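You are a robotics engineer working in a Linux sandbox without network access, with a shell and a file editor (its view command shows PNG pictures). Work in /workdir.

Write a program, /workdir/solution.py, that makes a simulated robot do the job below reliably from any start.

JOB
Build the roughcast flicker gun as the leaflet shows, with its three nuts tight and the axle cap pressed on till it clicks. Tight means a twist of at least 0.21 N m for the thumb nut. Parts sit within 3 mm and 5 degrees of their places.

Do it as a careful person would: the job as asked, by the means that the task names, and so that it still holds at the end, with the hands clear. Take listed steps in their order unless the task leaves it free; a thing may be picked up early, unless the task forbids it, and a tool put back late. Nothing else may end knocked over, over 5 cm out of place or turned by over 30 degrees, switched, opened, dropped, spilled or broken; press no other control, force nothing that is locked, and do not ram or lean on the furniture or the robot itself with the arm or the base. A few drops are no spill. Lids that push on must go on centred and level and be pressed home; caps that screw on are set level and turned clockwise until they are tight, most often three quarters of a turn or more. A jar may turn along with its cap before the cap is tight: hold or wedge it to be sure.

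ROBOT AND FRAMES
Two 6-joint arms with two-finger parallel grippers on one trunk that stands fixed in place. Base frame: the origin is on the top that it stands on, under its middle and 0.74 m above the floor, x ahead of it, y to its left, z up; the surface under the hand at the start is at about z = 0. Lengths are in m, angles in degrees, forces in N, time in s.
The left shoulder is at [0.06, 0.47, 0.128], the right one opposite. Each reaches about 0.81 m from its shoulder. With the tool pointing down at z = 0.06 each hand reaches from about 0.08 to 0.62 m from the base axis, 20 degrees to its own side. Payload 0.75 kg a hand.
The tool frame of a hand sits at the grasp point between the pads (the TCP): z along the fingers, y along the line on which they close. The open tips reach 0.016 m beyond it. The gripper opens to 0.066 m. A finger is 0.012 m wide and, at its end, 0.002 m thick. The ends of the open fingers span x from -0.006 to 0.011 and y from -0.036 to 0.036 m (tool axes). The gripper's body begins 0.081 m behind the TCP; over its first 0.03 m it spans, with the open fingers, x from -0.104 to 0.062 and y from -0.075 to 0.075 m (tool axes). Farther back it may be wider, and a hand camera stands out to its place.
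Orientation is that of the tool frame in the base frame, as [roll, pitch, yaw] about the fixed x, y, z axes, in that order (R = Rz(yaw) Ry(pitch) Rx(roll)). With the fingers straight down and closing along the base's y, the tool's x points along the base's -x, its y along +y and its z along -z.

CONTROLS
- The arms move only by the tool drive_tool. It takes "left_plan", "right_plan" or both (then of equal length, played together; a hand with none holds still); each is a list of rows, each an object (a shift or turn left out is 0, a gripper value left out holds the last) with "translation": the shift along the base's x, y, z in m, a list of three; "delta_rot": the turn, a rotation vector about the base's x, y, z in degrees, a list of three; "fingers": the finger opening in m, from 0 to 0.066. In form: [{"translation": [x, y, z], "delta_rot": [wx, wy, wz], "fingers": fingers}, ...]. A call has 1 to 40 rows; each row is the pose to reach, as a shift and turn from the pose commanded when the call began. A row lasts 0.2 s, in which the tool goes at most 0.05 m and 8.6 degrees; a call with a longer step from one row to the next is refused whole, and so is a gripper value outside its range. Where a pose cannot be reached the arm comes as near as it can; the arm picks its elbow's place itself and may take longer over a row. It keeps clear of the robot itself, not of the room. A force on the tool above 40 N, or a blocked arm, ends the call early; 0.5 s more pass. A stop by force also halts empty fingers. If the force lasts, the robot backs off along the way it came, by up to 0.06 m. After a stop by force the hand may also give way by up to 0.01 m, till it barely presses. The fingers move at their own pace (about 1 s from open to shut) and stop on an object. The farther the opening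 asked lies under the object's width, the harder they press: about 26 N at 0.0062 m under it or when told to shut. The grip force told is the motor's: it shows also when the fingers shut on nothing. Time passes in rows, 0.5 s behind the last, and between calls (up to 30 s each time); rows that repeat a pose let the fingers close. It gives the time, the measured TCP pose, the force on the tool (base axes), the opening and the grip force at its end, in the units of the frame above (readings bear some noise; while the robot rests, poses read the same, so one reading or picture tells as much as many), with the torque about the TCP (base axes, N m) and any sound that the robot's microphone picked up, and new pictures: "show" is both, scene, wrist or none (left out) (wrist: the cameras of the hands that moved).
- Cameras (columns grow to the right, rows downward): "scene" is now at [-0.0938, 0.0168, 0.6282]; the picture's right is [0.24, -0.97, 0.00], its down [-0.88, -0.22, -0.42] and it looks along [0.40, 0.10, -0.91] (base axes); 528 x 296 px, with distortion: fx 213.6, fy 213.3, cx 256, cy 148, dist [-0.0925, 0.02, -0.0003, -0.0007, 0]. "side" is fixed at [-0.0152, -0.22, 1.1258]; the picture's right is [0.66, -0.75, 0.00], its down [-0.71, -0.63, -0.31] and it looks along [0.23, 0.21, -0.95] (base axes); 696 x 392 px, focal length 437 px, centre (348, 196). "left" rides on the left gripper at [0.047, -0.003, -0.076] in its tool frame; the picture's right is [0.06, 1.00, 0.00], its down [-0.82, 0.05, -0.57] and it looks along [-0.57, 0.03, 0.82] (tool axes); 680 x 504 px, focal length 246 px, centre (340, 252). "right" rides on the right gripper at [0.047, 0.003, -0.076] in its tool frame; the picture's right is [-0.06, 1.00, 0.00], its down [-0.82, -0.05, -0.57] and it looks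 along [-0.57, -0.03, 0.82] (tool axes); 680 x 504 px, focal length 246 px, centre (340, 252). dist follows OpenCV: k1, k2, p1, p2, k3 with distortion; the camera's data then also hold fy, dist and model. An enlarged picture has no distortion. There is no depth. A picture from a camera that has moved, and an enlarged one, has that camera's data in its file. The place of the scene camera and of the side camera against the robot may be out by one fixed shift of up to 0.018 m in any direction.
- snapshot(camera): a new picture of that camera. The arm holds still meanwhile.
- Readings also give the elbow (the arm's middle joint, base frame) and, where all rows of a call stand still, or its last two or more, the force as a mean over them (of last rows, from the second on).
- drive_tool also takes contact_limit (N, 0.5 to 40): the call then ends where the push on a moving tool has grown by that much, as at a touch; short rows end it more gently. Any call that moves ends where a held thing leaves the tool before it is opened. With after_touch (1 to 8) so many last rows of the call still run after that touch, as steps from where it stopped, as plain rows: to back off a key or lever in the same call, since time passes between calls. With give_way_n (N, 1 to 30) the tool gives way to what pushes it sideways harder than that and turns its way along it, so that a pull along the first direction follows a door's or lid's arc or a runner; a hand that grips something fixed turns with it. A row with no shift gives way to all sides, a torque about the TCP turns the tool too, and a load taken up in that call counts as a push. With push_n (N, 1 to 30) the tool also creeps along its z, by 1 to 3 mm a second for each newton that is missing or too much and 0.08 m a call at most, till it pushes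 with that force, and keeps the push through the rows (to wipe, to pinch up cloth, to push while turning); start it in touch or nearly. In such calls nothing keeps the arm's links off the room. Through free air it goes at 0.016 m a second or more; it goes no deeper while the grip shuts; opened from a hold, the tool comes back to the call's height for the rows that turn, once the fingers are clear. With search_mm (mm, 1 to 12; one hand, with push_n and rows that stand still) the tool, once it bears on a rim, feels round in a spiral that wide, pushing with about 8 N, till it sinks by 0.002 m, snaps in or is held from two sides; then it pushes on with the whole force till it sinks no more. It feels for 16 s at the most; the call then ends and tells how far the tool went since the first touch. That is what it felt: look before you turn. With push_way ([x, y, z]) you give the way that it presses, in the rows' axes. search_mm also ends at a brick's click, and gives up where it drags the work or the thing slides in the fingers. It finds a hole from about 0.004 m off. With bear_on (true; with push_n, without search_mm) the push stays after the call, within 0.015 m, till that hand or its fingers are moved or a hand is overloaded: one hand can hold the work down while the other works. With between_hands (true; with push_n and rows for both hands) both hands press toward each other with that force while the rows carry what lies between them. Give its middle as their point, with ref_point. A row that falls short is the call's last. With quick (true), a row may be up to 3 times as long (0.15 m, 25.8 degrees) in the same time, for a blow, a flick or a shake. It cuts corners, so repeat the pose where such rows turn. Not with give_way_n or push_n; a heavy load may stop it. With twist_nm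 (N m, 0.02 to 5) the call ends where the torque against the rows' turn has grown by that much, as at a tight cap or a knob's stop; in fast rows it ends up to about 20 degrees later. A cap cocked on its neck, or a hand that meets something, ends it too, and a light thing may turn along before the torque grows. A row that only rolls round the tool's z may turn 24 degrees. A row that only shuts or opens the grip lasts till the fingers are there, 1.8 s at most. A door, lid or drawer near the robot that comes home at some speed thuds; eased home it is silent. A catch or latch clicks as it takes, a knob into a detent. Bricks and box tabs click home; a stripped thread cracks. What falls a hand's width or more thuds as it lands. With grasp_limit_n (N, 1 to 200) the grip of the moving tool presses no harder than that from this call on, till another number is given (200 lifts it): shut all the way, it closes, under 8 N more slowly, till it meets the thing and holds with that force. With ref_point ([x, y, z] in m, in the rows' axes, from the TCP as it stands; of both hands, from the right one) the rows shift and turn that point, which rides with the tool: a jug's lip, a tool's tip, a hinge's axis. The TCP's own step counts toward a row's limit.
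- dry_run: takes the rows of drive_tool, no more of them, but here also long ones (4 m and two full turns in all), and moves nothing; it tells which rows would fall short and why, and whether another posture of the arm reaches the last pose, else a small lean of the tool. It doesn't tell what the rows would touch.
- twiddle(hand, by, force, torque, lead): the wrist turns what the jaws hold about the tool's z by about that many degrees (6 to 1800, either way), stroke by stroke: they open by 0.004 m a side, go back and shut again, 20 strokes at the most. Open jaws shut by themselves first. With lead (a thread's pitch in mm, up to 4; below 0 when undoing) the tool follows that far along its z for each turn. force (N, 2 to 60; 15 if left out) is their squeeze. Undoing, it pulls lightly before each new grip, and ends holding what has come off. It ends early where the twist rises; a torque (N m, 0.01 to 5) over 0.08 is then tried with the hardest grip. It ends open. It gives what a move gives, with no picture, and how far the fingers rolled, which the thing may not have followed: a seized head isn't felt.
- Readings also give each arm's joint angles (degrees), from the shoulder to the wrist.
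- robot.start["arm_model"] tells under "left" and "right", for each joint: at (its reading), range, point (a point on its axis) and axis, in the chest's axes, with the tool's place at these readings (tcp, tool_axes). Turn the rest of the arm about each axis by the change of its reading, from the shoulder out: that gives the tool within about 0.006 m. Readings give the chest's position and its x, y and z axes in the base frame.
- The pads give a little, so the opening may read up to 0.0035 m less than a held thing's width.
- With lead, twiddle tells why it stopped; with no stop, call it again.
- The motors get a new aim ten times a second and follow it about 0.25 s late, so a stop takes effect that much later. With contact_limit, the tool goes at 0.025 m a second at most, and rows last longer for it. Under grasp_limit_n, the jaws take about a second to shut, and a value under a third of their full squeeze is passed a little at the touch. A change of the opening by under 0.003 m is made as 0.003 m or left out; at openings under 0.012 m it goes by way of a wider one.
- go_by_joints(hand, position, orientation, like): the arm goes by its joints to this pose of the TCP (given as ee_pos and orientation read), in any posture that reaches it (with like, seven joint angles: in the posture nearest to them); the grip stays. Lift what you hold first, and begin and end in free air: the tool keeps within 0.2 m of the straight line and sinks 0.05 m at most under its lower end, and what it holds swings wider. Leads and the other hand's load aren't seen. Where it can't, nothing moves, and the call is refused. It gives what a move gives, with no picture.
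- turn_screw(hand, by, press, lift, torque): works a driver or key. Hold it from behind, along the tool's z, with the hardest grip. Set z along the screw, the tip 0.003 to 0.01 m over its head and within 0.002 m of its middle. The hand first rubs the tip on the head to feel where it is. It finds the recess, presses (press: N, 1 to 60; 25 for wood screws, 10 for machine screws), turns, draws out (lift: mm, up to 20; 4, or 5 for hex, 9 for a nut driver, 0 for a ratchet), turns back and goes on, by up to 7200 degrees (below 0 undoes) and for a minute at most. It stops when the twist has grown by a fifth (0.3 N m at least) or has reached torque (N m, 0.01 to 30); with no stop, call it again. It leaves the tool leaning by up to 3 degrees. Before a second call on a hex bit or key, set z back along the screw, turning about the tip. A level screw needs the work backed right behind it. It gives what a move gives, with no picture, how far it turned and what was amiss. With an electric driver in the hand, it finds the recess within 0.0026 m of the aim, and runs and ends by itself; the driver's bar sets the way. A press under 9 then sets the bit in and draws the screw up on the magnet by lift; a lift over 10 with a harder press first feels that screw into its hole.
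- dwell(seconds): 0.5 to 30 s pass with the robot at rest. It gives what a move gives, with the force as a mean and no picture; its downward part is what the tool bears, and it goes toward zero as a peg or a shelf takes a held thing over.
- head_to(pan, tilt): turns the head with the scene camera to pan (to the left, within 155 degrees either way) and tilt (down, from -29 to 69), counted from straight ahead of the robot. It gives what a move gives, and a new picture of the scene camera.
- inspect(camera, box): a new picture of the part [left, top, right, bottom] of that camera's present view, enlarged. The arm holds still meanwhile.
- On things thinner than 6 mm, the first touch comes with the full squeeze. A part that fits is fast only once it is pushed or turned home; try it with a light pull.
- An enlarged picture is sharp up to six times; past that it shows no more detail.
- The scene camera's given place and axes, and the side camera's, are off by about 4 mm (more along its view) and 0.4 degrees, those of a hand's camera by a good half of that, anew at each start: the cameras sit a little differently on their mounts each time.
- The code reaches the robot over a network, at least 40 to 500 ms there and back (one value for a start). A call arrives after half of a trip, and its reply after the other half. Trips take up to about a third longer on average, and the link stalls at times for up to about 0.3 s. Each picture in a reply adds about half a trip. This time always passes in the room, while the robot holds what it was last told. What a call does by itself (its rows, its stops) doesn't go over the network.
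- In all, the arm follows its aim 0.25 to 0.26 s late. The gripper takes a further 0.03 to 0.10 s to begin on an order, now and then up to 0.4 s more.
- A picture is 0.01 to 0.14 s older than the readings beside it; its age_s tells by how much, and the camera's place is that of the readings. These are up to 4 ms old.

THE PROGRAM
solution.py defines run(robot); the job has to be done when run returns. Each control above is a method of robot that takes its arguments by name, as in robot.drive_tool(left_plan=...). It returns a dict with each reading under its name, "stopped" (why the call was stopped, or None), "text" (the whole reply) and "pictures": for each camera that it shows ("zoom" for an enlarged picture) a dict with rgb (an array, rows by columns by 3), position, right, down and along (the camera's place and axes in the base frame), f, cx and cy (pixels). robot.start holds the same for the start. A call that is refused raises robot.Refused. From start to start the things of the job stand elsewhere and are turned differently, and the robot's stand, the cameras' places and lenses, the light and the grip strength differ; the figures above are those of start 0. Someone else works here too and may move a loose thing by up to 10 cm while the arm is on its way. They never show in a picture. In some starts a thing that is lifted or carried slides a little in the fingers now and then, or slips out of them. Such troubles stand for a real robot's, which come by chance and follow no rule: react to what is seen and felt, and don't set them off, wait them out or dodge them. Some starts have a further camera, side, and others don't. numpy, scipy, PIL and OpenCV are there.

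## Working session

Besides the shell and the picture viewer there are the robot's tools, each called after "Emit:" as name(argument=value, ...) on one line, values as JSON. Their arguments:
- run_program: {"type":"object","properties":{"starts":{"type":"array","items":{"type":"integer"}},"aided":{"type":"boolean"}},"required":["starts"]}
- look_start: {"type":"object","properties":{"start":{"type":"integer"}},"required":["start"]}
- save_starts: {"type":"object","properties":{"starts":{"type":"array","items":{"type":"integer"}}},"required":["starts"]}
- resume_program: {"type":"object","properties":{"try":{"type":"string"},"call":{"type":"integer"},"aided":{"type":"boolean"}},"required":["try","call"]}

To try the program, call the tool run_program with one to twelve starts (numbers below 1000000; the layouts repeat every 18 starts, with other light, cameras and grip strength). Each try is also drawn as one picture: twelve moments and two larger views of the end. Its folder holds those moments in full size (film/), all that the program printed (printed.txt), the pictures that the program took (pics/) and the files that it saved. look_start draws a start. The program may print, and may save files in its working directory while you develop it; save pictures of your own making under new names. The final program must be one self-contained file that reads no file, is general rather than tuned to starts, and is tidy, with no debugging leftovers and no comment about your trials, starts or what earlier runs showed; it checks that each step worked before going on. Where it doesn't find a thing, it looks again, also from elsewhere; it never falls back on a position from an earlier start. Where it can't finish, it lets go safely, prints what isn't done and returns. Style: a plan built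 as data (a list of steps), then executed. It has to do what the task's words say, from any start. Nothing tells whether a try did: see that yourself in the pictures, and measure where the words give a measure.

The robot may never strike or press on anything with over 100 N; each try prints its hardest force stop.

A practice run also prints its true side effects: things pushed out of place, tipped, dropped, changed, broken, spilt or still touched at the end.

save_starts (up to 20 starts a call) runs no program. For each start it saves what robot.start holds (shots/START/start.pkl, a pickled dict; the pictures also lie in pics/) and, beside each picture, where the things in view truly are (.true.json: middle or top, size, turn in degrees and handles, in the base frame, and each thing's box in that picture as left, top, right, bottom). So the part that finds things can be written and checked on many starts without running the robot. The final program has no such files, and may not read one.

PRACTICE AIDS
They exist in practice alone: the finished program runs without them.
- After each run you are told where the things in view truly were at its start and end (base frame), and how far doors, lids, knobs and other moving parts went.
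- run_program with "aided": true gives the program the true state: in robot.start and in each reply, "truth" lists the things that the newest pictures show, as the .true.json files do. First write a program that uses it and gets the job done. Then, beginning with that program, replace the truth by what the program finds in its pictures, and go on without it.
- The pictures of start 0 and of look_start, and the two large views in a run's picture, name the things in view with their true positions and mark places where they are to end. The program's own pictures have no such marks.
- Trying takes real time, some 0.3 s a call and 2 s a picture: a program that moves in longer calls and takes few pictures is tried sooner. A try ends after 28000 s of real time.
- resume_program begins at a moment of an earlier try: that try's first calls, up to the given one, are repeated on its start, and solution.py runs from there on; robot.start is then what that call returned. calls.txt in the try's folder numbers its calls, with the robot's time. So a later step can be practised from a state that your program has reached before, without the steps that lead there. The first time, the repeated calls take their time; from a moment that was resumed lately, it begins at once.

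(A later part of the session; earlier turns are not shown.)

```bash
cd /workdir; ls; wc -l src/*; cat dev/pics.py; cat src/f_survey.py
```

```text
dev
pics
runs
shots
solution.py
src
start0
   205 src/a_geometry.py
    62 src/b_parts.py
   278 src/c_vision.py
   261 src/d_arm.py
   113 src/e_rig.py
   189 src/f_survey.py
    74 src/g_space.py
   202 src/h_grips.py
   245 src/i_worker.py
   383 src/j_job.py
  2012 total
exec(open('/workdir/dev/look.py').read())
import json,os,re
def pics(run):
    out=[]
    for f in sorted(glob.glob('/workdir/runs/%s/pics/*.json'%run),key=lambda f:int(os.path.basename(f).split('_')[0])):
        if 'true' in f: continue
        out.append((int(os.path.basename(f).split('_')[0]),f[:-5],json.load(open(f))))
    return out
def view_of(p):
    n,f,j=p; return View(np.ascontiguousarray(cv2.imread(f+'.png')[...,::-1]),camera_pose(j),j['f'],j['cx'],j['cy'])
def groups(P):
    G=[]
    for p in P:
        if G and p[1].endswith('zoom') and G[-1][-1][1].endswith('zoom') and norm(np.subtract(p[2]['position'],G[-1][-1][2]['position']))<0.002: G[-1].append(p)
        else: G.append([p])
    return G
# ---------------------------------------------------------------- finding the parts

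Look = namedtuple('Look', 'count tint slack step yaws lying', defaults=[None])
ANY_WAY, ON_SIDE = np.arange(0, 360, 7.5), turn('y', 90)
LOOKS = {
    'leaflet': Look(1, (-0.15, 0.2), 0.1, 5, range(-20, 21, 4)),
    'frame': Look(1, (-0.6, 0.62), 0.2, 5, ANY_WAY),
    'plate': Look(1, (-0.74, 0.7), 0.2, 5, ANY_WAY),
    'hood': Look(1, (-0.12, 0.16), 0.08, 5, ANY_WAY),
    'rack': Look(1, (0.0, -0.05), 0.1, 3, range(-110, -69, 4)),
    'crank': Look(1, (0.9, 0.1), 0.35, 3, ANY_WAY),
    'wheel': Look(4, (-0.19, 0.26), 0.1, 2, (0, 22.5, 45, 67.5)),
    'spacer': Look(3, (-0.17, 0.18), 0.1, 2, (0,), shift(-6, 0, 15) @ ON_SIDE),
    'shaft': Look(1, (-0.03, 0.05), 0.15, 2, (0, 30, 60), shift(-78, 0, 13) @ ON_SIDE @ turn('y', 2.3)),
    'handle': Look(1, (0.08, -0.28), 0.13, 2, (0,), shift(-56, 0, 15.6) @ ON_SIDE),
    'bar': Look(1, (0.2, -1.0), 0.35, 2, (0,), shift(-55, 0, 6.8) @ ON_SIDE),
    'nut': Look(3, (-0.1, -0.35), 0.5, 2, (0,), shift(-7, 0, 13.5) @ ON_SIDE @ turn('z', 15)),
    'cap': Look(1, (-0.2, 0.25), 0.13, 2, (0,), shift(-7, 0, 10) @ ON_SIDE),
}
BOARDS = {'rack': ([(-27.5, -100), (27.5, -100), (27.5, 100), (-27.5, 100)], 14),
          'frame': (OUTLINE, 4), 'plate': (OUTLINE, 4)}
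YAW_DOUBT = {'wheel': 10, 'shaft': 12, 'nut': 8, 'spacer': 0.01, 'handle': 0.01, 'bar': 0.01, 'cap': 0.01}


class Thing:
    """Something on the table. It is loose, held, fitted (a part of the gun) or fixed."""

    def __init__(self, kind, pose):
        self.kind, self.shape, self.pose = kind, SHAPES[kind], pose
        self.state = 'loose' if kind in GRIPS else 'fitted' if kind == 'frame' else 'fixed'

    @property
    def body(self):
        return self.shape, self.pose

    @property
    def points(self):
        return apply(self.pose, self.shape.skin)

    @property
    def fallen(self):
        return tilt_of(self.pose) > 45

    @property
    def askew(self):
        return tilt_of(self.pose) > 1.5

    def tumbles(self):
        """The ways in which a small part may rest at its place; they are hard to tell apart from afar."""
        if self.kind not in ('spacer', 'nut', 'cap'):
            return []
        rests = [np.eye(4)] + [shift(z=self.shape.high[2]) @ turn('x', 180)] * (self.kind != 'spacer')
        rests += [turn('z', yaw) @ LOOKS[self.kind].lying for yaw in range(0, 360, 30)]
        return [shift(*apply(self.pose, self.shape.middle)[:2], self.shape.bottom(self.pose)) @ rest for rest in rests]


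def tints(view):
    """The colour of each pixel of a view from above, set against the colour of the table's wood."""
    if 'tints' not in view.cache:
        soft = np.log(cv2.GaussianBlur(view.rgb.astype(np.float32), (0, 0), 1) + 4)
        hue, ground = soft[..., ::2] - soft[..., 1:2], table_points(1)[:soft.shape[0], :soft.shape[1]]
        wood = (soft[..., 1] > np.log(35)) & (hue[..., 0] > hue[..., 1])
        middle = wood & (abs(ground[..., :2] - (330, 0)) < (280, 480)).all(2)
        view.cache['tints'] = hue - np.median(hue[middle if middle.any() else wood], 0)
    return view.cache['tints']


def colouring(view, kind):
    """How well each pixel of a view from above has the colour of a kind of part, from 0 to 1."""
    return np.exp(-0.5 * ((tints(view) - np.float32(LOOKS[kind].tint)) ** 2).sum(2) / LOOKS[kind].slack ** 2)


def bare(view, bodies):
    """Which pixels none of the bodies covers, save for the boards on which things may rest."""
    mask, flat = view.rgb.any(2).astype(np.uint8), {SHAPES['rack']: np.inf, SHAPES['frame']: 5, SHAPES['plate']: 5}
    for shape, pose in bodies:
        corners = apply(pose, shape.quads[shape.quads[..., 2].max(1) > flat.get(shape, -np.inf)])
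        for quad in view.project(corners[corners[..., 2].max(1) < view.pose[2, 3] - 20]):
            cv2.fillConvexPoly(mask, np.round(quad).astype(np.int32), 0)
    return cv2.erode(mask, np.ones((3, 3))).astype(np.float32)


def find_walls(view):
    """The walls behind the table and to its left, which stand just beyond where the wood ends."""
    grey, walls = np.diff(tints(view))[..., 0], []
    for profile, high, low in ((np.median(np.c_[grey[:, 280:580], grey[:, 1120:1400]], 1), TABLE[0][1], 560),
                               (np.median(grey[200:650], 0), TABLE[1][1], 480)):
        steps = np.convolve(profile[:high - low], np.repeat((-0.1, 0.1), 10), 'valid')
        walls.append(high - steps.argmax() + 10 if steps.max() > 0.1 else high)
    return walls


def floor(things, places):
    """The height of what a part rests on at these places: a board, the table, or -1 close by a board's edge."""
    heights = np.zeros(len(places))
    for board in sorted((t for t in things if t.kind in BOARDS), key=lambda t: t.pose[2, 3]):
        outline, top = BOARDS[board.kind]
        sides = ConvexHull(outline).equations
        outside = (apply(inv(board.pose), places)[:, :2] @ sides[:, :2].T + sides[:, 2]).max(1)
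        heights = np.select([outside < 1, outside < 9], [board.pose[2, 3] + top, -1], heights)
    return heights


def scan(view, kind, rests, step, things, covers):
    """Rates all places on the table for a part in each of its resting poses, and gives the best poses in turn."""
    shape, mask = SHAPES[kind], bare(view, covers)
    field, base = view.directions(step)
    field = field * cv2.resize(mask, field.shape[1::-1], interpolation=cv2.INTER_AREA)[..., None]
    colour = colouring(view, kind) * mask
    grid = np.array(list(itertools.product(np.arange(-20, 20) * step, repeat=2)), np.float32)
    rated, tried = [], []

    def slid(points, grid):
        uv = view.project(points)
        slopes = np.stack([view.project(points + d) - uv for d in np.eye(3)[:2]]).reshape(2, -1)
        return uv.astype(np.float32) + (grid @ slopes.astype(np.float32)).reshape(len(grid), -1, 2)

    for centre in table_points(40 * step).reshape(-1, 3):
        heights = floor(things, level(grid, 0) + centre).clip(-1 if tilt_of(rests[0]) < 45 else 0)
        for z, rest in itertools.product(np.unique(heights[heights >= 0]), rests):
            T = shift(*centre[:2], z) @ rest
            if sample(colour, slid(apply(T, shape.dots), grid[::7])).mean(1).max() < 0.15:
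                continue
            points, ways = shape.contour(apply(inv(T), view.pose[:3, 3]), shape.radius / 9)
            edges = sample(field, (slid(apply(T, points), grid) + 0.5) / base - 0.5).reshape(len(grid), -1)
            score = edges @ doubled(view.normals(T, points, ways)[1]).ravel() / len(points) * np.sqrt(step)
            score = score + 0.3 * sample(colour, slid(apply(T, shape.dots), grid)).mean(1)
            score = (score * (heights == z)).reshape(40, 40)
            peaks = np.flatnonzero((score == cv2.dilate(score, np.ones((13, 13)))) & (score > 0.4))
            rated += [(score.flat[k], shift(*grid[k]) @ T) for k in peaks]
    for _, T in sorted(rated, key=lambda r: -r[0]):
        if all(norm(apply(T, shape.middle) - other) > 4 * step for other in tried):
            tried.append(apply(T, shape.middle))
            yield T


def resting_ways():
    """How parts are sought: standing, lying, leaning, perched. Gives the kind, its poses, the scan's step and the doubt."""
    for kind, look in LOOKS.items():
        yield kind, [turn('z', yaw) for yaw in look.yaws], look.step, (look.step, look.step, 0.2, 0.1, 0.1)
    for slant, (kind, look) in itertools.product((0, 8, 16, 26), LOOKS.items()):
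        long = SHAPES[kind].radius > 30
        if look.lying is not None and (long or not slant):
            rest = turn('y', slant) @ look.lying
            rests = [upright(0, 0, -SHAPES[kind].bottom(rest), yaw) @ rest for yaw in ANY_WAY[::1 if long else 3]]
            yield kind, rests, 3, (3, 4, 4, 6, 4) if slant else (0.5 + long, 4, 4, 6, 0.5 + long)
    for kind in 'wheel', 'plate', 'hood', 'crank':
        yield kind, [upright(0, 0, 5, yaw) for yaw in LOOKS[kind].yaws], LOOKS[kind].step + 1, (4, 4, 4, 5, 5)


def survey(view, things, covers):
    """Brings the list of things up to date with a view from above. The covers are the robot's own parts.

    Gives, for kinds that are still missing, the place where something most like them was seen.
    """
    def bodies(*ignored):
        return covers + [t.body for t in things if t not in ignored]

    def plausible(thing):
        dots = apply(thing.pose, thing.shape.dots)
        dots = dots[view.clear(dots, bodies())]
        colour = sample(colouring(view, thing.kind), view.project(dots)[None]).mean() if len(dots) else 0
        alone = all(norm((thing.pose - t.pose)[:3, 3]) > 20 for t in things if t.kind == thing.kind)
        if not alone or unit((view.pose - thing.pose)[:3, 3])[2] < 0.45:
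            return False
        if thing.askew:
            sunk = (floor(things, thing.points).clip(0) - thing.points[:, 2] > 5).mean()
            return sunk < 0.03 and colour > (0.35 if thing.shape.radius > 30 and thing.kind != 'bar' else 0.15)
        return colour > 0.08 and abs(floor(things, thing.pose[None, :3, 3])[0] - thing.pose[2, 3]) < 0.9

    def missing(kind):
        return LOOKS[kind].count - sum(t.kind == kind for t in things)

    for thing in [t for t in things if t.state == 'loose']:
        found = fit(thing.shape, thing.pose, (1.5, 1.5, 1, 0.3, 0.3, 2), [view], bodies(thing))
        if found.seen > 0.45 and not found.likely:
            things.remove(thing)
    hints = []
    for kind, rests, step, doubt in (way for way in resting_ways() if missing(way[0])):
        guesses = itertools.islice(scan(view, kind, rests, step, things, bodies()), missing(kind) + 5)
        finds = [fit(SHAPES[kind], T, (*doubt, YAW_DOUBT.get(kind, 3)), [view], bodies()) for T in guesses]
        for found in sorted(finds, key=lambda f: -f.merit):
            thing = Thing(kind, found.pose)
            if missing(kind) and found.merit > 0.7 and plausible(thing):
                if found.sure and found.seen > 0.33:
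                    things.append(thing)
                else:
                    hints.append((found.merit * found.seen, kind, apply(thing.pose, thing.shape.middle)[:2]))
    return {kind: place for _, kind, place in sorted(hints, key=lambda hint: hint[0]) if missing(kind)}
```

```bash
cd /workdir; cat src/c_vision.py
```

```text
# ---------------------------------------------------------------- vision

TABLE = (-60, 840), (-680, 840)


class Fit(namedtuple('Fit', 'pose score firm seen spread')):
    @property
    def merit(self):
        return self.score + self.firm

    @property
    def sure(self):
        return self.merit > 1.02

    @property
    def likely(self):
        return self.merit > 0.85


def best_of(*fits):
    return max(fits, key=lambda found: found.merit)


def sample(image, uv, mode=cv2.INTER_LINEAR):
    flat = uv.reshape(-1, uv.shape[-2], 2).astype(np.float32)
    return cv2.remap(image, flat, None, mode).reshape(uv.shape[:-1] + image.shape[2:])


def meet(pose, rays, z=0.0):
    rays = rays @ pose[:3, :3].T
    return pose[:3, 3] + rays * ((z - pose[2, 3]) / np.minimum(rays[:, 2:], -1e-3))


class View:
    """A pinhole picture and the pose of its camera (x right, y down, z along)."""

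    def __init__(self, rgb, pose, f, cx, cy):
        self.rgb, self.pose, self.f, self.cx, self.cy = rgb, pose, f, cx, cy
        self.size = np.array(rgb.shape[1::-1])
        self.cache = {}

    def moved(self, T):
        view = View(self.rgb, T @ self.pose, self.f, self.cx, self.cy)
        view.cache = self.cache
        return view

    def project(self, points):
        c = (points - self.pose[:3, 3]) @ self.pose[:3, :3]
        return c[..., :2] / np.maximum(c[..., 2:], 1e-3) * self.f + (self.cx - 0.5, self.cy - 0.5)

    def rays(self, uv):
        """Directions through pixels, in the camera's frame."""
        return np.c_[(uv - (self.cx - 0.5, self.cy - 0.5)) / self.f, np.ones(len(uv))]

    def ground(self, uv, z=0.0):
        """Where the rays through pixels meet a level plane."""
        return meet(self.pose, self.rays(uv), z)

    def shows(self, points, border=3):
        uv = self.project(points)
        return ((uv > border) & (uv < self.size - 1 - border)).all(-1)

    def clear(self, points, covers, border=3):
        """Which points are in the picture, with none of the covers (shapes with their poses) before them."""
        keep = self.shows(points, border)
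        keep[keep] = self.rgb[tuple(self.project(points[keep]).astype(int).T[::-1])].any(1)
        for shape, pose in covers:
            keep[keep] = ~shape.hides(apply(inv(pose), self.pose[:3, 3]), apply(inv(pose), points[keep]))
        return keep

    def grain(self, point):
        """Millimetres a pixel at a point."""
        return max(apply(inv(self.pose), point)[2], 30) / self.f

    def gradients(self, step=1):
        """Doubled-angle colour gradients and the energy to set them against, at 1/step of the size."""
        if ('gradients', step) not in self.cache:
            image = self.rgb.astype(np.float32)
            if step > 1:
                image = cv2.resize(image, None, fx=1 / step, fy=1 / step, interpolation=cv2.INTER_AREA)
            image = cv2.GaussianBlur(image, (0, 0), 0.8)
            gx, gy = cv2.Scharr(image, -1, 1, 0, scale=1 / 32), cv2.Scharr(image, -1, 0, 1, scale=1 / 32)
            add = np.ones((1, 3), np.float32)
            xx, yy, xy = (cv2.transform(a, add) for a in (gx * gx, gy * gy, gx * gy))
            energy, light = xx + yy, cv2.transform(image, add / 3)
            noise = np.median(energy[::4, ::4][light[::4, ::4] > 0])
            floor = 2 * noise + (0.03 * light) ** 2 + 0.5
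            self.cache['gradients', step] = cv2.merge([xx - yy, 2 * xy, floor, energy])
        return self.cache['gradients', step]

    def directions(self, step):
        """Edge directions regardless of contrast, spread over about `step` pixels."""
        if ('directions', step) not in self.cache:
            base = max(step // 2, 1)
            g = self.gradients(base)
            field = g[..., :2] / (g[..., 2] + cv2.GaussianBlur(g[..., 3], (0, 0), 1.5))[..., None]
            self.cache['directions', step] = cv2.GaussianBlur(field, (0, 0), 0.6 * step / base), base
        return self.cache['directions', step]

    def contour(self, shape, T, covers, gap):
        """The edge points of a shape that this view shows, about `gap` pixels apart, in the shape's frame."""
        eye = self.pose[:3, 3]
        points, ways = shape.contour(apply(inv(T), eye), gap * self.grain(apply(T, shape.middle)))
        keep = self.clear(apply(T, points), covers)
        return points[keep], ways[keep]

    def normals(self, T, points, ways):
        uv = self.project(apply(T, points))
        return uv, unit(self.project(apply(T, points + 0.05 * ways)) - uv)[:, ::-1] * (1, -1)

    def peaks(self, uv, normals, span):
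        """Offsets and weights of the edges that cross each point's normal."""
        offsets = np.arange(-span - 1, span + 2)
        g = sample(self.gradients(), uv[:, None] + offsets[:, None] * normals[:, None], cv2.INTER_CUBIC)
        along = np.sqrt(np.maximum((g[..., :2] * doubled(normals)[:, None]).sum(2), 0))
        a, b, c = along[:, :-2], along[:, 1:-1], along[:, 2:]
        peak = (b > a) & (b >= c)
        place = offsets[1:-1] + np.where(peak, 0.5 * (a - c) / np.minimum(a - 2 * b + c, -1e-6), 0)
        against = abs(g[:, 1:-1, 3]) + abs(g[:, 1:-1, 2]) + 0.05 * along.max(1, keepdims=True) ** 2 + 1e-6
        return place, peak * np.minimum(b * b / against, 1) ** 2


def table_points(gap):
    x, y = np.meshgrid(*[np.arange(high - gap / 2, low, -gap) for low, high in TABLE], indexing='ij')
    return np.stack([x, y, 0 * x], -1)


def from_above(views):
    """Joins views from one place into one that looks straight down from there, with 1 mm a pixel on the table."""
    eye, ground = views[0].pose[:3, 3], table_points(1)
    total, weight = np.zeros(ground.shape, np.float32), np.zeros(ground.shape[:2], np.float32)
    for view in views:
        uv = view.project(ground)
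        share = np.clip(np.minimum(uv, view.size - 1 - uv).min(-1) - 1, 0, 12).astype(np.float32)
        total += sample(view.rgb, uv, cv2.INTER_CUBIC) * share[..., None]
        weight += share
    rgb = (total / np.maximum(weight, 1e-3)[..., None]).astype(np.uint8)
    return View(rgb, shift(*eye) @ turn('z', -90) @ turn('x', 180), eye[2], TABLE[1][1] - eye[1], TABLE[0][1] - eye[0])


def doubled(normals):
    return np.c_[normals[:, 0] ** 2 - normals[:, 1] ** 2, 2 * normals[:, 0] * normals[:, 1]]


def fit(shape, guess, sigma, views, covers=(), pivot=None, count=260):
    """Fits a shape's pose to the edges in the views.

    sigma is the doubt in the guess: shifts along and turns about the shape's axes, at the pivot.
    The score is the share of the expected edges that were found, `firm` that share among the edges of the
    worst direction, and `seen` the share in sight.
    """
    sigma = np.asarray(sigma, float)
    at = shift(*(shape.middle if pivot is None else pivot))
    start, back = guess @ at, inv(at)

    def pose(x):
        return start @ twist(x * sigma) @ back

    def edges(x, count):
        found, share, T = [], 0, pose(x)
        for view in views:
            grain = view.grain(apply(T, shape.middle))
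            whole = len(shape.contour(apply(inv(T), view.pose[:3, 3]), shape.radius / 8)[0]) * shape.radius / 8 / grain
            gap = max(min(whole, 4000) / count, 1.5)
            points, ways = view.contour(shape, T, covers, gap)
            if len(points) >= 8:
                found.append((view, points, ways))
                share = max(share, len(points) * gap / whole)
        return found, share

    def linear(x, found):
        for view, points, ways in found:
            uv, normals = view.normals(pose(x), points, ways)
            slopes = np.stack([view.project(apply(pose(x + d), points)) - uv for d in np.eye(6) * 0.01], 2) / 0.01
            yield view, uv, normals, slopes, (slopes * normals[:, :, None]).sum(1)

    def search(x, reach):
        """The best cells of a grid over the region x + reach * [-1, 1]^6, and the region of one cell."""
        rows = list(linear(x, found))
        across = np.concatenate([r[4] for r in rows]) @ reach
        _, size, axes = np.linalg.svd(across / np.sqrt(len(across)), full_matrices=False)
        step = 1
        while np.prod(2 * np.round(size / step) + 1) > 2500:
            step *= 2
        counts = np.round(size / step)
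        cell = reach @ axes.T / np.maximum(size / step, 1)
        grid = np.stack(np.meshgrid(*[np.arange(-n, n + 1) for n in counts]), -1).reshape(-1, 6) @ cell.T
        score = 0
        for view, uv, normals, slopes, _ in rows:
            field, base = view.directions(min(step, 16))
            moved = (uv + 0.5 + (grid @ slopes.reshape(-1, 6).T).reshape(len(grid), -1, 2)) / base - 0.5
            score = score + sample(field, moved).reshape(len(grid), -1) @ doubled(normals).ravel()
        score = score / len(across) - 0.002 / np.sqrt(step) * ((x + grid) ** 2).sum(1)
        return x + grid[score.argmax()], 1.5 * cell, step

    def refine(x, spans):
        for span in spans:
            rows = list(linear(x, found))
            place, weight = map(np.concatenate, zip(*[r[0].peaks(r[1], r[2], span) for r in rows]))
            across, index, d = np.concatenate([r[4] for r in rows]), np.arange(len(place)), np.zeros(6)
            trust = min(1, 60 / len(place))
            for width in np.geomspace(span / 2, max(span / 5, 0.7), 5):
                miss = place - (across @ d)[:, None]
                w = weight * np.exp(-0.5 * (miss / width) ** 2)
                k = w.argmax(1)
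                w, miss = w[index, k], miss[index, k]
                info = across.T * (w * trust / width ** 2) @ across + np.eye(6)
                d += np.linalg.solve(info, across.T @ (w * trust / width ** 2 * miss) - x - d)
            x = x + d
        miss = place - (across @ d)[:, None]
        met = (np.sqrt(weight) * np.exp(-0.5 * (miss / 1.2) ** 2)).max(1)
        facing = (np.concatenate([r[2] for r in rows]) @ polar(1, np.arange(0, 180, 5)).T) ** 4
        return x, met.mean(), (met @ facing / (facing.sum(0) + 1e-6)).min(), info

    x, reach = np.zeros(6), 2.5 * np.eye(6)
    for _ in range(6):
        found, share = edges(x, count // 2)
        if not found:
            return Fit(guess, 0.0, 0.0, 0.0, sigma)
        x, reach, step = search(x, reach)
        if step <= 2:
            break
    found, share = edges(x, count)
    if not found:
        return Fit(guess, 0.0, 0.0, 0.0, sigma)
    x, score, firm, info = refine(x, (7, 4, 3))
    return Fit(pose(x), score, firm, share, np.sqrt(np.diag(inv(info))) * sigma)


def wood_grain(rgb, valid):
    """The fine texture of a picture, and where it has the colour that most of it has."""
    light = np.log(rgb.astype(np.float32).mean(2) + 8)
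    soft = np.log(cv2.GaussianBlur(rgb.astype(np.float32), (0, 0), 1.5) + 4)
    hue = soft[..., ::2] - soft[..., 1:2]
    valid = valid & (light > np.log(30))
    wood = valid & (norm(hue - np.median(hue[valid], 0), axis=2) < 0.2) if valid.any() else valid
    return cv2.GaussianBlur(light, (0, 0), 0.9) - cv2.GaussianBlur(light, (0, 0), 3), wood.astype(np.float32)


def match_table(view, overview, half=18):
    """Pairs of rays, of a hand's view and of the overview, that meet on the table top."""
    if 'grain' not in overview.cache:
        overview.cache['grain'] = wood_grain(overview.rgb, overview.rgb.any(2))
    texture, bare = overview.cache['grain']
    centre = overview.project(view.ground(np.array([[view.cx, 0.75 * view.cy]]))[0])
    low, high = np.maximum(centre - 260, 0).astype(int), np.minimum(centre + 260, overview.size).astype(int)
    if (high - low).min() < 100:
        return None
    pixels = np.stack(np.meshgrid(*map(np.arange, low, high)), -1)
    ground = overview.ground(pixels.reshape(-1, 2)).reshape(pixels.shape[:2] + (3,))
    steep = unit(view.pose[:3, 3] - ground)[..., 2] > 0.6
    for reach, stride, slack in ((55, 20, 5), (9, 20, 1.5), (3, 14, 0.8)):
        uv = view.project(ground)
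        mine, wood = wood_grain(sample(view.rgb, uv, cv2.INTER_CUBIC), view.shows(ground) & steep)
        wood, pairs = cv2.blur(wood, (2 * half + 5,) * 2), []
        for i, j in itertools.product(*[range(half, n - half, stride) for n in mine.shape]):
            corner = np.maximum(pixels[i, j] - half - reach, 0)
            window = texture[corner[1]:pixels[i, j, 1] + half + reach + 1, corner[0]:pixels[i, j, 0] + half + reach + 1]
            if wood[i, j] < 0.95:
                continue
            likeness = cv2.matchTemplate(window, mine[i - half:i + half + 1, j - half:j + half + 1], cv2.TM_CCOEFF_NORMED)
            _, best, _, (u, v) = cv2.minMaxLoc(likeness)
            found = corner + half + (u, v)
            if best > 0.4 and 0 < u < likeness.shape[1] - 1 and 0 < v < likeness.shape[0] - 1 and bare[found[1], found[0]]:
                a, b = np.array([likeness[v, u - 1], likeness[v - 1, u]]), np.array([likeness[v, u + 1], likeness[v + 1, u]])
                pairs.append((uv[i, j], ground[i, j, :2], found + 0.5 * (a - b) / np.minimum(a - 2 * best + b, -1e-6)))
        if len(pairs) < 12:
            return None
        own, here, there = map(np.array, zip(*pairs))
        target = overview.ground(there)[:, :2]
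        good = cv2.findHomography(here, target, cv2.RANSAC, slack)[1].ravel() > 0
        if good.sum() < 12:
            return None
        rays, pose = view.rays(own[good]), view.pose
        x = least_squares(lambda x: np.r_[(meet(pose @ twist(x), rays)[:, :2] - target[good]).ravel(), x / 10],
                          np.zeros(6), loss='soft_l1').x
        view = view.moved(pose @ twist(x) @ inv(pose))
    return rays, overview.rays(there[good])
```

```bash
cd /workdir; cat src/h_grips.py src/i_worker.py
```

```text
# ---------------------------------------------------------------- ways to hold the parts

Grip = namedtuple('Grip', 'width spots tilts best_tilt symmetry play')
Hold = namedtuple('Hold', 'cost arm thing pose grip backing spin drop')
ROUND = range(0, 360, 15)
LEANS = (-30, -20, -10, 0, 10, 20, 30, 40, 45)
STEEP = (-130, -90, -60, -40, 50, 60, 75, 90, 140)


def around(heights, headings=ROUND):
    """Spots for the fingertips on a part's axis: x, y, z and the heading of the tool."""
    return [(0, 0, z, heading) for z in heights for heading in headings]


GRIPS = {
    'shaft': Grip(13.6, around((95, 115, 135), range(0, 360, 90)), (10, 20, 30, 40), 25, 90, 0.2),
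    'wheel': Grip(32, around((10.5,)), LEANS, 5, 90, 2),
    'spacer': Grip(30, around((3,)), LEANS, 5, 15, 0.01),
    'handle': Grip(29, around((76, 60)), (0, 10, 20, 30, 45), 20, 15, 0.01),
    'bar': Grip(13.6, around((99, 85)), LEANS[3:], 15, 15, 0.01),
    'hood': Grip(1.8, [(*polar(66.1, a), 93, a + s) for a in range(165, 271, 15) for s in (90, 270)], LEANS, 0, 360, 2),
    'plate': Grip(36, around((9,)), LEANS, 5, 360, 2),
    'nut': Grip(27, around((3,), range(15, 360, 30)), LEANS, 0, 30, 3),
    'crank': Grip(30, around((8,)), LEANS, 5, 360, 2),
    'cap': Grip(20, around((4,)), LEANS, 0, 15, 0.01),
}


def grip_pose(spot, tilt):
    """The tool in a part's frame, with the lowest corner of its fingers at the spot's height."""
    t = np.radians(tilt)
    return shift(*spot[:3]) @ shift(z=5 * abs(np.cos(t)) + 5 * abs(np.sin(t))) @ pointing(spot[3], tilt) @ shift(*-PAD)


def raised(T, heights):
    return np.array([shift(z=h) @ T for h in heights])


def strain(arm, poses):
    """How awkward these tool poses are for an arm; infinite where it cannot take them."""
    q = arm.flaws.solve(np.asarray(poses))
    if not ((q > JOINT_LOW + 3) & (q < JOINT_HIGH - 2)).all() or q[:, 2].min() < 24 or np.ptp(q, axis=0).max() > 60:
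        return np.inf
    over = np.maximum([(45 - q[:, 2]) / 12, (35 - q[:, 4]) / 15, (abs(q[:, 5]) - 120) / 50, (-50 - q[:, 1]) / 30], 0)
    return ((over ** 2).sum(0) + (q[:, 3] / 45) ** 2 + abs(q[:, 5]) / 400).max()


Step = namedtuple('Step', 'name action kind at seat guide top mouths wiggle', defaults=[None] * 6 + [4])
HOVER, LIFT = 24.0, 50.0


class Bench:
    """What is known of the table, and plans for taking the parts and placing them."""

    def __init__(self, arms, things, walls):
        self.arms, self.things, self.walls = arms, things, walls
        self.rng = np.random.default_rng(0)

    def all(self, state, kind=None):
        return [t for t in self.things if t.state == state and kind in (None, t.kind)]

    @property
    def frame(self):
        return self.all('fitted', 'frame')[0]

    def space(self, arm, *ignored):
        return Space(arm, [t for t in self.things if t not in ignored and t.state != 'held'], self.walls)

    def seat(self, step, spin=0.0):
        """Where a part is to end. What goes on the shaft follows the shaft."""
        frame = self.frame.pose
        if step.guide != 'shaft':
            return upright(*apply(frame, (*step.at, 0))[:2], step.seat, yaw_of(frame) + spin)
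        top = self.all('fitted', 'shaft')[0].pose @ shift(z=SHAFT_TOP - BASE_TOP)
        return upright(*top[:2, 3], step.seat, yaw_of(frame) + wrap(yaw_of(top) - yaw_of(frame), 90) + spin)

    def shift_gun(self, old, new):
        """Slides the frame and all that is on it over the table, as some pose on it is seen to have changed."""
        spin = yaw_of(new @ inv(old))
        change = upright(*(new - turn('z', spin) @ old)[:2, 3], 0, spin)
        for thing in self.all('fitted'):
            thing.pose = change @ thing.pose

    def choose(self, thing, seat, top, whim=0.0):
        """The best hold to take a thing, carry it over the height `top` and lower it toward a seat, or None.

        Whim adds chance to the choice, so that a hold that has failed need not come again.
        """
        spec, rise = GRIPS[thing.kind], top + HOVER - seat[2, 3]
        drops = np.r_[np.arange(0, rise - HOVER, 6), rise - 10, rise + 10]
        open_hand, tight_hand = hand_points(min(spec.width + 26, OPEN)), hand_points(spec.width + 4)
        closing_hand = np.concatenate([hand_points(spec.width + spare) for spare in (0, 9, 18)])
        spaces = {arm: (self.space(arm, thing), self.space(arm)) for arm in self.arms}
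        poses, tilts, leeway = [thing.pose], spec.tilts, 18
        if thing.fallen:
            tilts, leeway = STEEP, 18 if top > PIN_TOP else 60
            if thing.kind in ('handle', 'bar', 'spacer'):
                poses.append(thing.pose @ shift(z=thing.shape.high[2]) @ turn('x', 180))

        def grip(end, spot, tilt):
            """The tool in the part's frame, drawn back as far as the fingertips would else scrape the table."""
            T = grip_pose(spot, tilt)
            return T @ shift(z=-np.clip(1.3 * (2.5 - FINGERS[0].bottom(poses[end] @ T)), 0, 7))

        def take_strain(arm, end, spot, tilt):
            tool = poses[end] @ grip_pose(spot, tilt)
            return strain(arm, raised(tool, (0, LIFT))) if tilt_of(tool) > 115 else np.inf

        @functools.cache
        def put_strain(arm, spot, tilt):
            return strain(arm, raised(seat @ grip_pose(spot, tilt), (max(rise - 100, 0), rise + 10)))

        @functools.cache
        def take_room(arm, end, spot, tilt):
            tool, (others, everything) = poses[end] @ grip(end, spot, tilt), spaces[arm]
            for reach in (45, 65, 85, 110) if apply(tool, open_hand)[:, 2].min() > 0.5 else ():
                back = unit((0, 0, 1) - tool[:3, 2]) * reach
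                if everything.gap(arm.flaws.solve(shift(*back) @ tool), open_hand) > 9:
                    way = [shift(*back * k / 3) @ tool for k in range(3)] + [shift(z=LIFT) @ tool]
                    way = arm.flaws.solve(np.array(way))
                    gap = min(others.gap(way[0], closing_hand) + 1, *(others.gap(q, open_hand) for q in way))
                    return (((20 - gap) / 9) ** 2 if gap > 3 else np.inf), shift(*back)
            return np.inf, None

        @functools.cache
        def put_room(arm, spot, tilt):
            reached = np.inf
            for drop, q in zip(drops[::-1], arm.flaws.solve(raised(seat @ grip_pose(spot, tilt), drops[::-1]))):
                if spaces[arm][0].gap(q, tight_hand, 6) < 2.8:
                    break
                reached = drop
            return (reached / 25 if reached <= max(min(rise - HOVER - 20, 75), 0) else np.inf), reached

        options, best = [], None
        for arm, end, spot, tilt in itertools.product(spaces, range(len(poses)), spec.spots, tilts):
            first = take_strain(arm, end, spot, tilt) + ((tilt - spec.best_tilt) / leeway) ** 2 + whim * self.rng.random()
            for spin in range(0, 360, spec.symmetry) if first < np.inf else ():
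                turned = (*spot[:3], (spot[3] + spin) % 360)
                options.append((first + put_strain(arm, turned, tilt), arm, end, spot, turned, tilt))
        for cost, arm, end, spot, turned, tilt in sorted(options, key=lambda o: o[0]):
            least = best.cost if best else np.inf
            if cost >= least:
                break
            if cost + put_room(arm, turned, tilt)[0] < least:
                (a, backing), (b, drop) = take_room(arm, end, spot, tilt), put_room(arm, turned, tilt)
                if cost + a + b < least:
                    spin = turned[3] - spot[3]
                    best = Hold(cost + a + b, arm, thing, poses[end], grip(end, spot, tilt), backing, spin, drop)
        return best

    def spare_places(self, thing, lying=False):
        """Free poses on the table for a thing, those within easy reach first."""
        spec, points = GRIPS[thing.kind], thing.shape.skin[::3]
        others = cKDTree(np.concatenate([t.points for t in self.things if t is not thing])[:, :2])
        yaws = yaw_of(self.frame.pose) + (np.arange(0, 360, 45) if lying or spec.symmetry == 360 else np.zeros(1))
        options = []
        for x, y, yaw in itertools.product(range(120, 521, 40), range(-280, 281, 40), yaws):
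            pose = upright(x, y, 0, yaw) @ (LOOKS[thing.kind].lying if lying else np.eye(4))
            room = others.query(apply(pose, points)[:, :2], distance_upper_bound=70)[0].min()
            if room > 25:
                options.append((np.hypot(x - 220, y / 1.5) - 3 * min(room, 70), pose))
        return [pose for _, pose in sorted(options, key=lambda o: o[0])]

    def place_for(self, arm, thing, place, load):
        """A spare place on which an arm can stand the thing that it holds, or else lay it."""
        space = self.space(arm)
        for lying in (False, True)[:1 if LOOKS[thing.kind].lying is None else 2]:
            for spare, spin in itertools.product(self.spare_places(thing, lying), range(0, 360, GRIPS[thing.kind].symmetry)):
                tools = raised(spare @ turn('z', spin) @ inv(place), (2, 40))
                if strain(arm, tools) < 2 and all(space.gap(q, load) > 8 for q in arm.flaws.solve(tools)):
                    return spare @ turn('z', spin)
        raise Trouble('there is no room to put the %s down' % thing.kind)

    def detour(self, thing, step, later, limit, whim):
        """A hold and a spare place that bring a thing to where the bench `later` has a hold for its step.

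        None if there are none, or if the two holds together would be no better than one that costs `limit`.
        """
        best, least = None, limit - 1.5
        for lying in (False, True)[:1 + thing.fallen]:
            found = 0
            for place in () if best else self.spare_places(thing, lying)[:60]:
                double = Thing(thing.kind, place)
                then = Bench(self.arms, [t for t in later.things if t is not thing] + [double], self.walls)
                second = then.choose(double, then.seat(step), step.top)
                first = second and second.cost < least and self.choose(thing, place, place[2, 3] + 10, whim)
                if first:
                    found += 1
                    if first.cost + second.cost < least:
                        best, least = (first, place @ turn('z', first.spin)), first.cost + second.cost
                if found == 4:
                    break
        return best

    def ahead(self, steps):
        """The bench as it will be after these steps."""
        left = [t for t in self.things if t.state != 'loose' or all(s.kind != t.kind for s in steps)]
        later = Bench(self.arms, left, self.walls)
        for step in steps:
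            later.things.append(Thing(step.kind, later.seat(step)))
            later.things[-1].state = 'fitted'
        return later
# ---------------------------------------------------------------- looking, taking and letting go

GATE = np.array([0.9, 1.0, 0.8, 0.9, -0.9, 1.2])
FULL_GRIP, FIRM_GRIP, LIGHT_GRIP = 200, 23, 14
STANDS = [(STAND, shift(*at[:2])) for at in SHOULDER.values()]


def apart(kind, a, b):
    """How far two poses of a part differ: the shift, and the turn as far as it shows."""
    middle = SHAPES[kind].middle
    spin = wrap(yaw_of(inv(a) @ b), GRIPS[kind].symmetry) if GRIPS[kind].symmetry > 30 else 0
    return norm(apply(a, middle) - apply(b, middle)), max(abs(spin), tilt_of(inv(a) @ b))


class Worker:
    """Finds parts, takes them and puts them down.

    `held` tells for an arm what it holds, and where in its tool frame. `clues` tells where a kind of part last
    went missing, and `hints` where the head saw something like it.
    """

    def __init__(self, robot):
        self.rig = Rig(robot)
        self.arms, self.held, self.clues, self.hints = list(self.rig.arms.values()), {}, {}, {}
        self.bench = Bench(self.arms, [Thing('post', np.eye(4))], [high for _, high in TABLE])

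    def part(self, arm):
        return arm.tool @ self.held[arm][1]

    def carry(self, arm, pose):
        """The tool's pose that brings what it holds to a pose."""
        return pose @ inv(self.held[arm][1])

    def load(self, arm):
        """The points that ride on an arm's tool."""
        if arm not in self.held:
            return hand_points(arm.width)
        thing, place = self.held[arm]
        return np.r_[hand_points(arm.width), apply(place, thing.shape.skin[::3])]

    def covers(self, arm, *ignored):
        for holder, (thing, _) in self.held.items():
            thing.pose = self.part(holder)
        return arm.body() + [t.body for t in self.bench.things if t not in ignored and t.kind not in ('post', 'leaflet')]

    def travel(self, arm, goal):
        """Goes round everything to a pose or a posture."""
        goal = arm.flaws.solve(goal) if goal.ndim == 2 else goal
        if np.isnan(goal).any():
            raise Trouble('the %s arm cannot reach a pose' % arm.side)
        arm.regain()
        arm.play(self.bench.space(arm).route(arm.goal, goal, self.load(arm)), 45, rest=1)

    def park(self, *arms):
        for arm in arms:
            if abs(arm.goal - self.rig.rest(arm.side)).max() > 1:
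                self.travel(arm, self.rig.rest(arm.side))

    def rise(self, arm):
        """Draws the hand and its load up, clear of the gun if they are near it."""
        tool, points = arm.tool, apply(arm.tool, self.load(arm))
        near = points[norm(points[:, :2] - self.bench.frame.pose[:2, 3], axis=1) < 130]
        height = max(AXLE_TOP + 12 - near[:, 2].min(initial=np.inf), 120 - tool[2, 3], 15)
        goal = shift(z=height) @ tool
        if arm not in self.held:
            goal = arm.leant(shift(*-tool[:3, 2] * 10) @ shift(z=-10) @ goal)
        arm.move(goal, 15, free=False, rest=1)

    def look_around(self):
        self.park(*self.arms)
        self.locate_gun(self.arms[0])
        self.hints = survey(self.rig.overview(), self.bench.things, STANDS)

    def forget(self, thing, pose):
        self.bench.things.remove(thing)
        self.clues[thing.kind] = apply(pose, thing.shape.middle)[:2]

    def search(self, kind):
        """Looks for a part from the hands, first near its last place and where the head cannot see."""
        bodies = STANDS + [t.body for t in self.bench.things]
        spots = table_points(20).reshape(-1, 3) + (0, 0, 5)
        reach = np.min([norm(spots[:, :2] - at[:2], axis=1) for at in SHOULDER.values()], 0)
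        spots = spots[(reach > GUARD_RADIUS) & (reach < 680) & (norm(spots, axis=1) > 70)]
        worth = 1.03 - np.mean([self.rig.head_view(self.rig.lens).clear(spots + d, bodies) for d in circle(10, 0, n=4)], 0)
        worth *= np.where((abs(spots[:, :2] - (350, 0)) < (290, 470)).all(1), 1, 0.05)
        for known, radius, weight in (self.clues, 150, 1), (self.hints, 40, 30):
            worth += weight * np.exp(-(norm(spots[:, :2] - known.get(kind, np.inf), axis=1) / radius) ** 2)
        places = []
        for arm, x, y, swing in itertools.product(self.arms, range(100, 600, 80), range(-80, 681, 80), (-50, 0, 50)):
            q = self.rig.posture(arm.side, x, y, 215, swing, 10 if x < 400 else 25)
            if q[2] > 30 and self.bench.space(arm).gap(q, hand_points(OPEN)) >= 20:
                view = arm.glance(q)
                seen = view.clear(spots, bodies + arm.jaws(arm.flaws.tool(q), OPEN), 20)
                places.append((arm, q, seen & (unit(view.pose[:3, 3] - spots)[:, 2] > 0.72)))
        for _ in range(10):
            if self.bench.all('loose', kind):
                return
            arm, q, seen = max(places, key=lambda place: worth @ place[2])
            worth[seen] *= 0.02
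            self.park(*(other for other in self.arms if other is not arm))
            arm.grip(OPEN)
            self.travel(arm, q)
            survey(arm.overview(), self.bench.things, STANDS + arm.jaws())
            TRACE('search', kind, arm.side, arm.tool)
        raise Trouble('no %s is to be seen' % kind)

    def sight(self, arm, thing, doubt, spot=None, wide=None, rivals=()):
        """Fits a thing in a wide picture of the hand's camera and in one enlarged on it, or on a spot of it.

        Rivals are other poses that it may have. What is loose has to rest on the table.
        """
        views, covers, doubt = [wide or arm.look()], self.covers(arm, thing), np.array(doubt)
        loose = thing.state == 'loose'

        def seek():
            near, far = (fit(thing.shape, thing.pose, doubt * k, views, covers, spot) for k in (1, 3))
            return far if far.merit > near.merit + 0.05 else near

        def rating(found):
            return found.merit - 0.15 * loose * abs(thing.shape.bottom(found.pose) - thing.shape.bottom(thing.pose))

        rough = seek()
        points = thing.shape.hull if spot is None else np.r_[circle(14, -10), circle(14, 8)] + spot
        points = apply(rough.pose if rough.likely else thing.pose, points)
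        if views[0].shows(points).mean() > 0.3:
            views.append(arm.look(points))
        if thing.kind == 'hood':
            views.append(self.rig.head_look(points))
        found = best_of(seek(), fit(thing.shape, rough.pose, np.minimum(doubt, 6 * rough.spread + 0.3), views, covers, spot))
        aside = apply(found.pose - thing.pose, thing.shape.middle)[:2] * (loose and found.likely)
        for pose in rivals if loose or not found.sure else ():
            pose, steep = shift(*aside) @ pose, abs(pose[2, :3])
            spread = np.r_[2.5 - 2 * steep, 0.7 + 8 * steep] if loose else np.array((3, 3, 3, 6, 6, doubt[5]))
            other = fit(thing.shape, fit(thing.shape, pose, spread, views, covers).pose, spread / 3, views, covers)
            if (other.sure or loose and other.likely) and rating(other) > rating(found) + 0.08:
                found = other
        TRACE('sight', thing, found, views, covers)
        return found

    def locate_gun(self, arm):
        """Lets the head see whether the gun has slid, and seeks it on the whole table if it is gone."""
        gun = self.bench.all('fitted')
        mark, covers = (self.bench.all('fitted', 'plate') + [self.bench.frame])[0], self.covers(arm, *gun)

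        def near(pose, *doubts):
            for d in doubts:
                riders = [(t.shape, pose @ inv(mark.pose) @ t.pose) for t in gun if t is not mark]
                found = fit(mark.shape, pose, (d, d, 0.3, 0.05, 0.05, d / 1.5), [view], covers + riders)
                pose = found.pose
            return found

        view = self.rig.head_look(apply(mark.pose, mark.shape.hull))
        found = best_of(near(mark.pose, 2), near(mark.pose, 8, 2))
        TRACE('sight', mark, found, [view], self.covers(arm, mark))
        if not found.likely:
            view, rests = self.rig.overview(), [upright(0, 0, mark.pose[2, 3], yaw) for yaw in ANY_WAY]
            finds = [near(T, 5, 2) for T in itertools.islice(scan(view, mark.kind, rests, 5, [], covers), 3)]
            found = best_of(found, *(f for f in finds if f.sure and f.seen > 0.4))
            TRACE('gun sought', found.pose, found.merit, found.seen)
        if found.likely:
            self.bench.shift_gun(mark.pose, found.pose)

    def take(self, hold):
        arm, thing, spec = hold.arm, hold.thing, GRIPS[hold.thing.kind]
        self.park(*(other for other in self.arms if other is not arm))
        thing.pose = hold.pose
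        arm.grip(min(spec.width + 26, OPEN))
        self.travel(arm, hold.backing @ thing.pose @ hold.grip)
        standing = 4, 4, 0.8, 0.4, 0.4, YAW_DOUBT.get(thing.kind, 3)
        found = self.sight(arm, thing, (3, 3, 3, 2, 2, standing[5]) if thing.askew else standing, rivals=thing.tumbles())
        if not found.likely:
            self.forget(thing, thing.pose)
            raise Trouble('the %s is not where it was' % thing.kind)
        spin = yaw_of(inv(hold.pose) @ found.pose)
        thing.pose = found.pose @ turn('z', wrap(spin, spec.symmetry) - spin)
        if max(apart(thing.kind, hold.pose, found.pose)) > 9:
            raise Moved('the %s has moved' % thing.kind)
        aim = tool = thing.pose @ hold.grip
        for gain in (0.8, 0.6, 0):
            arm.move(shift(*hold.backing[:3, 3] * 0.4) @ aim, 12)
            arm.move(aim, 8, free=False, rest=1)
            miss = untwist(inv(tool) @ arm.tool)[:3]
            TRACE('at grip', gain, miss)
            if abs(miss[::2]).max() < 2.5:
                break
            aim = aim @ shift(*-gain * np.clip(miss, -5, 5))
        if norm((arm.tool - tool)[:3, 3]) > 6.5:
            raise Trouble('the hand does not get to the %s' % thing.kind)
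        arm.grip(0, grasp_limit_n=FULL_GRIP)
        TRACE('shut', arm.width, untwist(inv(tool) @ arm.tool))
        if not -4.5 < arm.width - spec.width < 4.5:
            arm.grip(min(max(arm.width, spec.width) + 20, OPEN))
            raise Trouble('the fingers did not close on the %s' % thing.kind)
        thing.state, self.held[arm] = 'held', (thing, inv(arm.tool) @ thing.pose)
        arm.move(shift(z=LIFT) @ tool, 12, rest=1)
        if thing.shape.bottom(hold.pose) > 20:
            self.rise(arm)
        try:
            self.inspect_held(arm)
        except Trouble:
            if thing.shape.bottom(hold.pose) < 10 and arm.width > 0.5 * spec.width:
                arm.move(tool, 6, free=False, contact_limit=12)
                self.release(arm, found.pose, 'loose')
            raise

    def inspect_held(self, arm, wide=None):
        thing, place = self.held[arm]
        if arm.width < 0.6 * GRIPS[thing.kind].width - 2:
            raise Lost('the %s is not in the hand' % thing.kind)
        pads = arm.tool @ shift(*PAD)
        slid = [pads @ turn('y', angle) @ shift(*-PAD) @ place for angle in range(-48, 49, 12)]
        slid += [shift(z=-sunk) @ arm.tool @ place for sunk in (10, 20, 30) if thing.shape.high[2] > 2 * sunk]
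        found = self.sight(arm, thing, (1.5, 1.5, 1.5, 2, 2, GRIPS[thing.kind].play), wide=wide, rivals=slid)
        if not found.likely:
            raise Trouble('the %s is not seen in the hand' % thing.kind)
        self.held[arm] = thing, inv(arm.tool) @ found.pose
        TRACE('in hand', arm.width, untwist(inv(place) @ self.held[arm][1]))

    def release(self, arm, pose, state):
        thing = self.held.pop(arm)[0]
        thing.pose, thing.state = pose, state
        arm.grip(GRIPS[thing.kind].width + 12)

    def put_down(self, arm, place):
        """Puts the held part on the table."""
        thing = self.held[arm][0]
        self.travel(arm, self.carry(arm, shift(z=30) @ place))
        with contextlib.suppress(Trouble):
            self.inspect_held(arm)
        arm.move(self.carry(arm, shift(z=10) @ place), 8, free=False)
        arm.move(self.carry(arm, shift(z=-3) @ place), 4, free=False, rest=1)
        self.release(arm, place, 'loose')
        self.rise(arm)
        found = self.sight(arm, thing, (2, 2, 1, 0.5, 0.5, GRIPS[thing.kind].play), rivals=thing.tumbles())
        if found.likely:
            thing.pose = found.pose

    def free_hands(self):
        """Brings both arms to rest with nothing in them."""
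        for arm in self.arms:
            if abs(arm.goal - self.rig.rest(arm.side)).max() > 1:
                self.rise(arm)
            if arm in self.held:
                self.put_down(arm, self.bench.place_for(arm, *self.held[arm], self.load(arm)))
        self.park(*self.arms)
```

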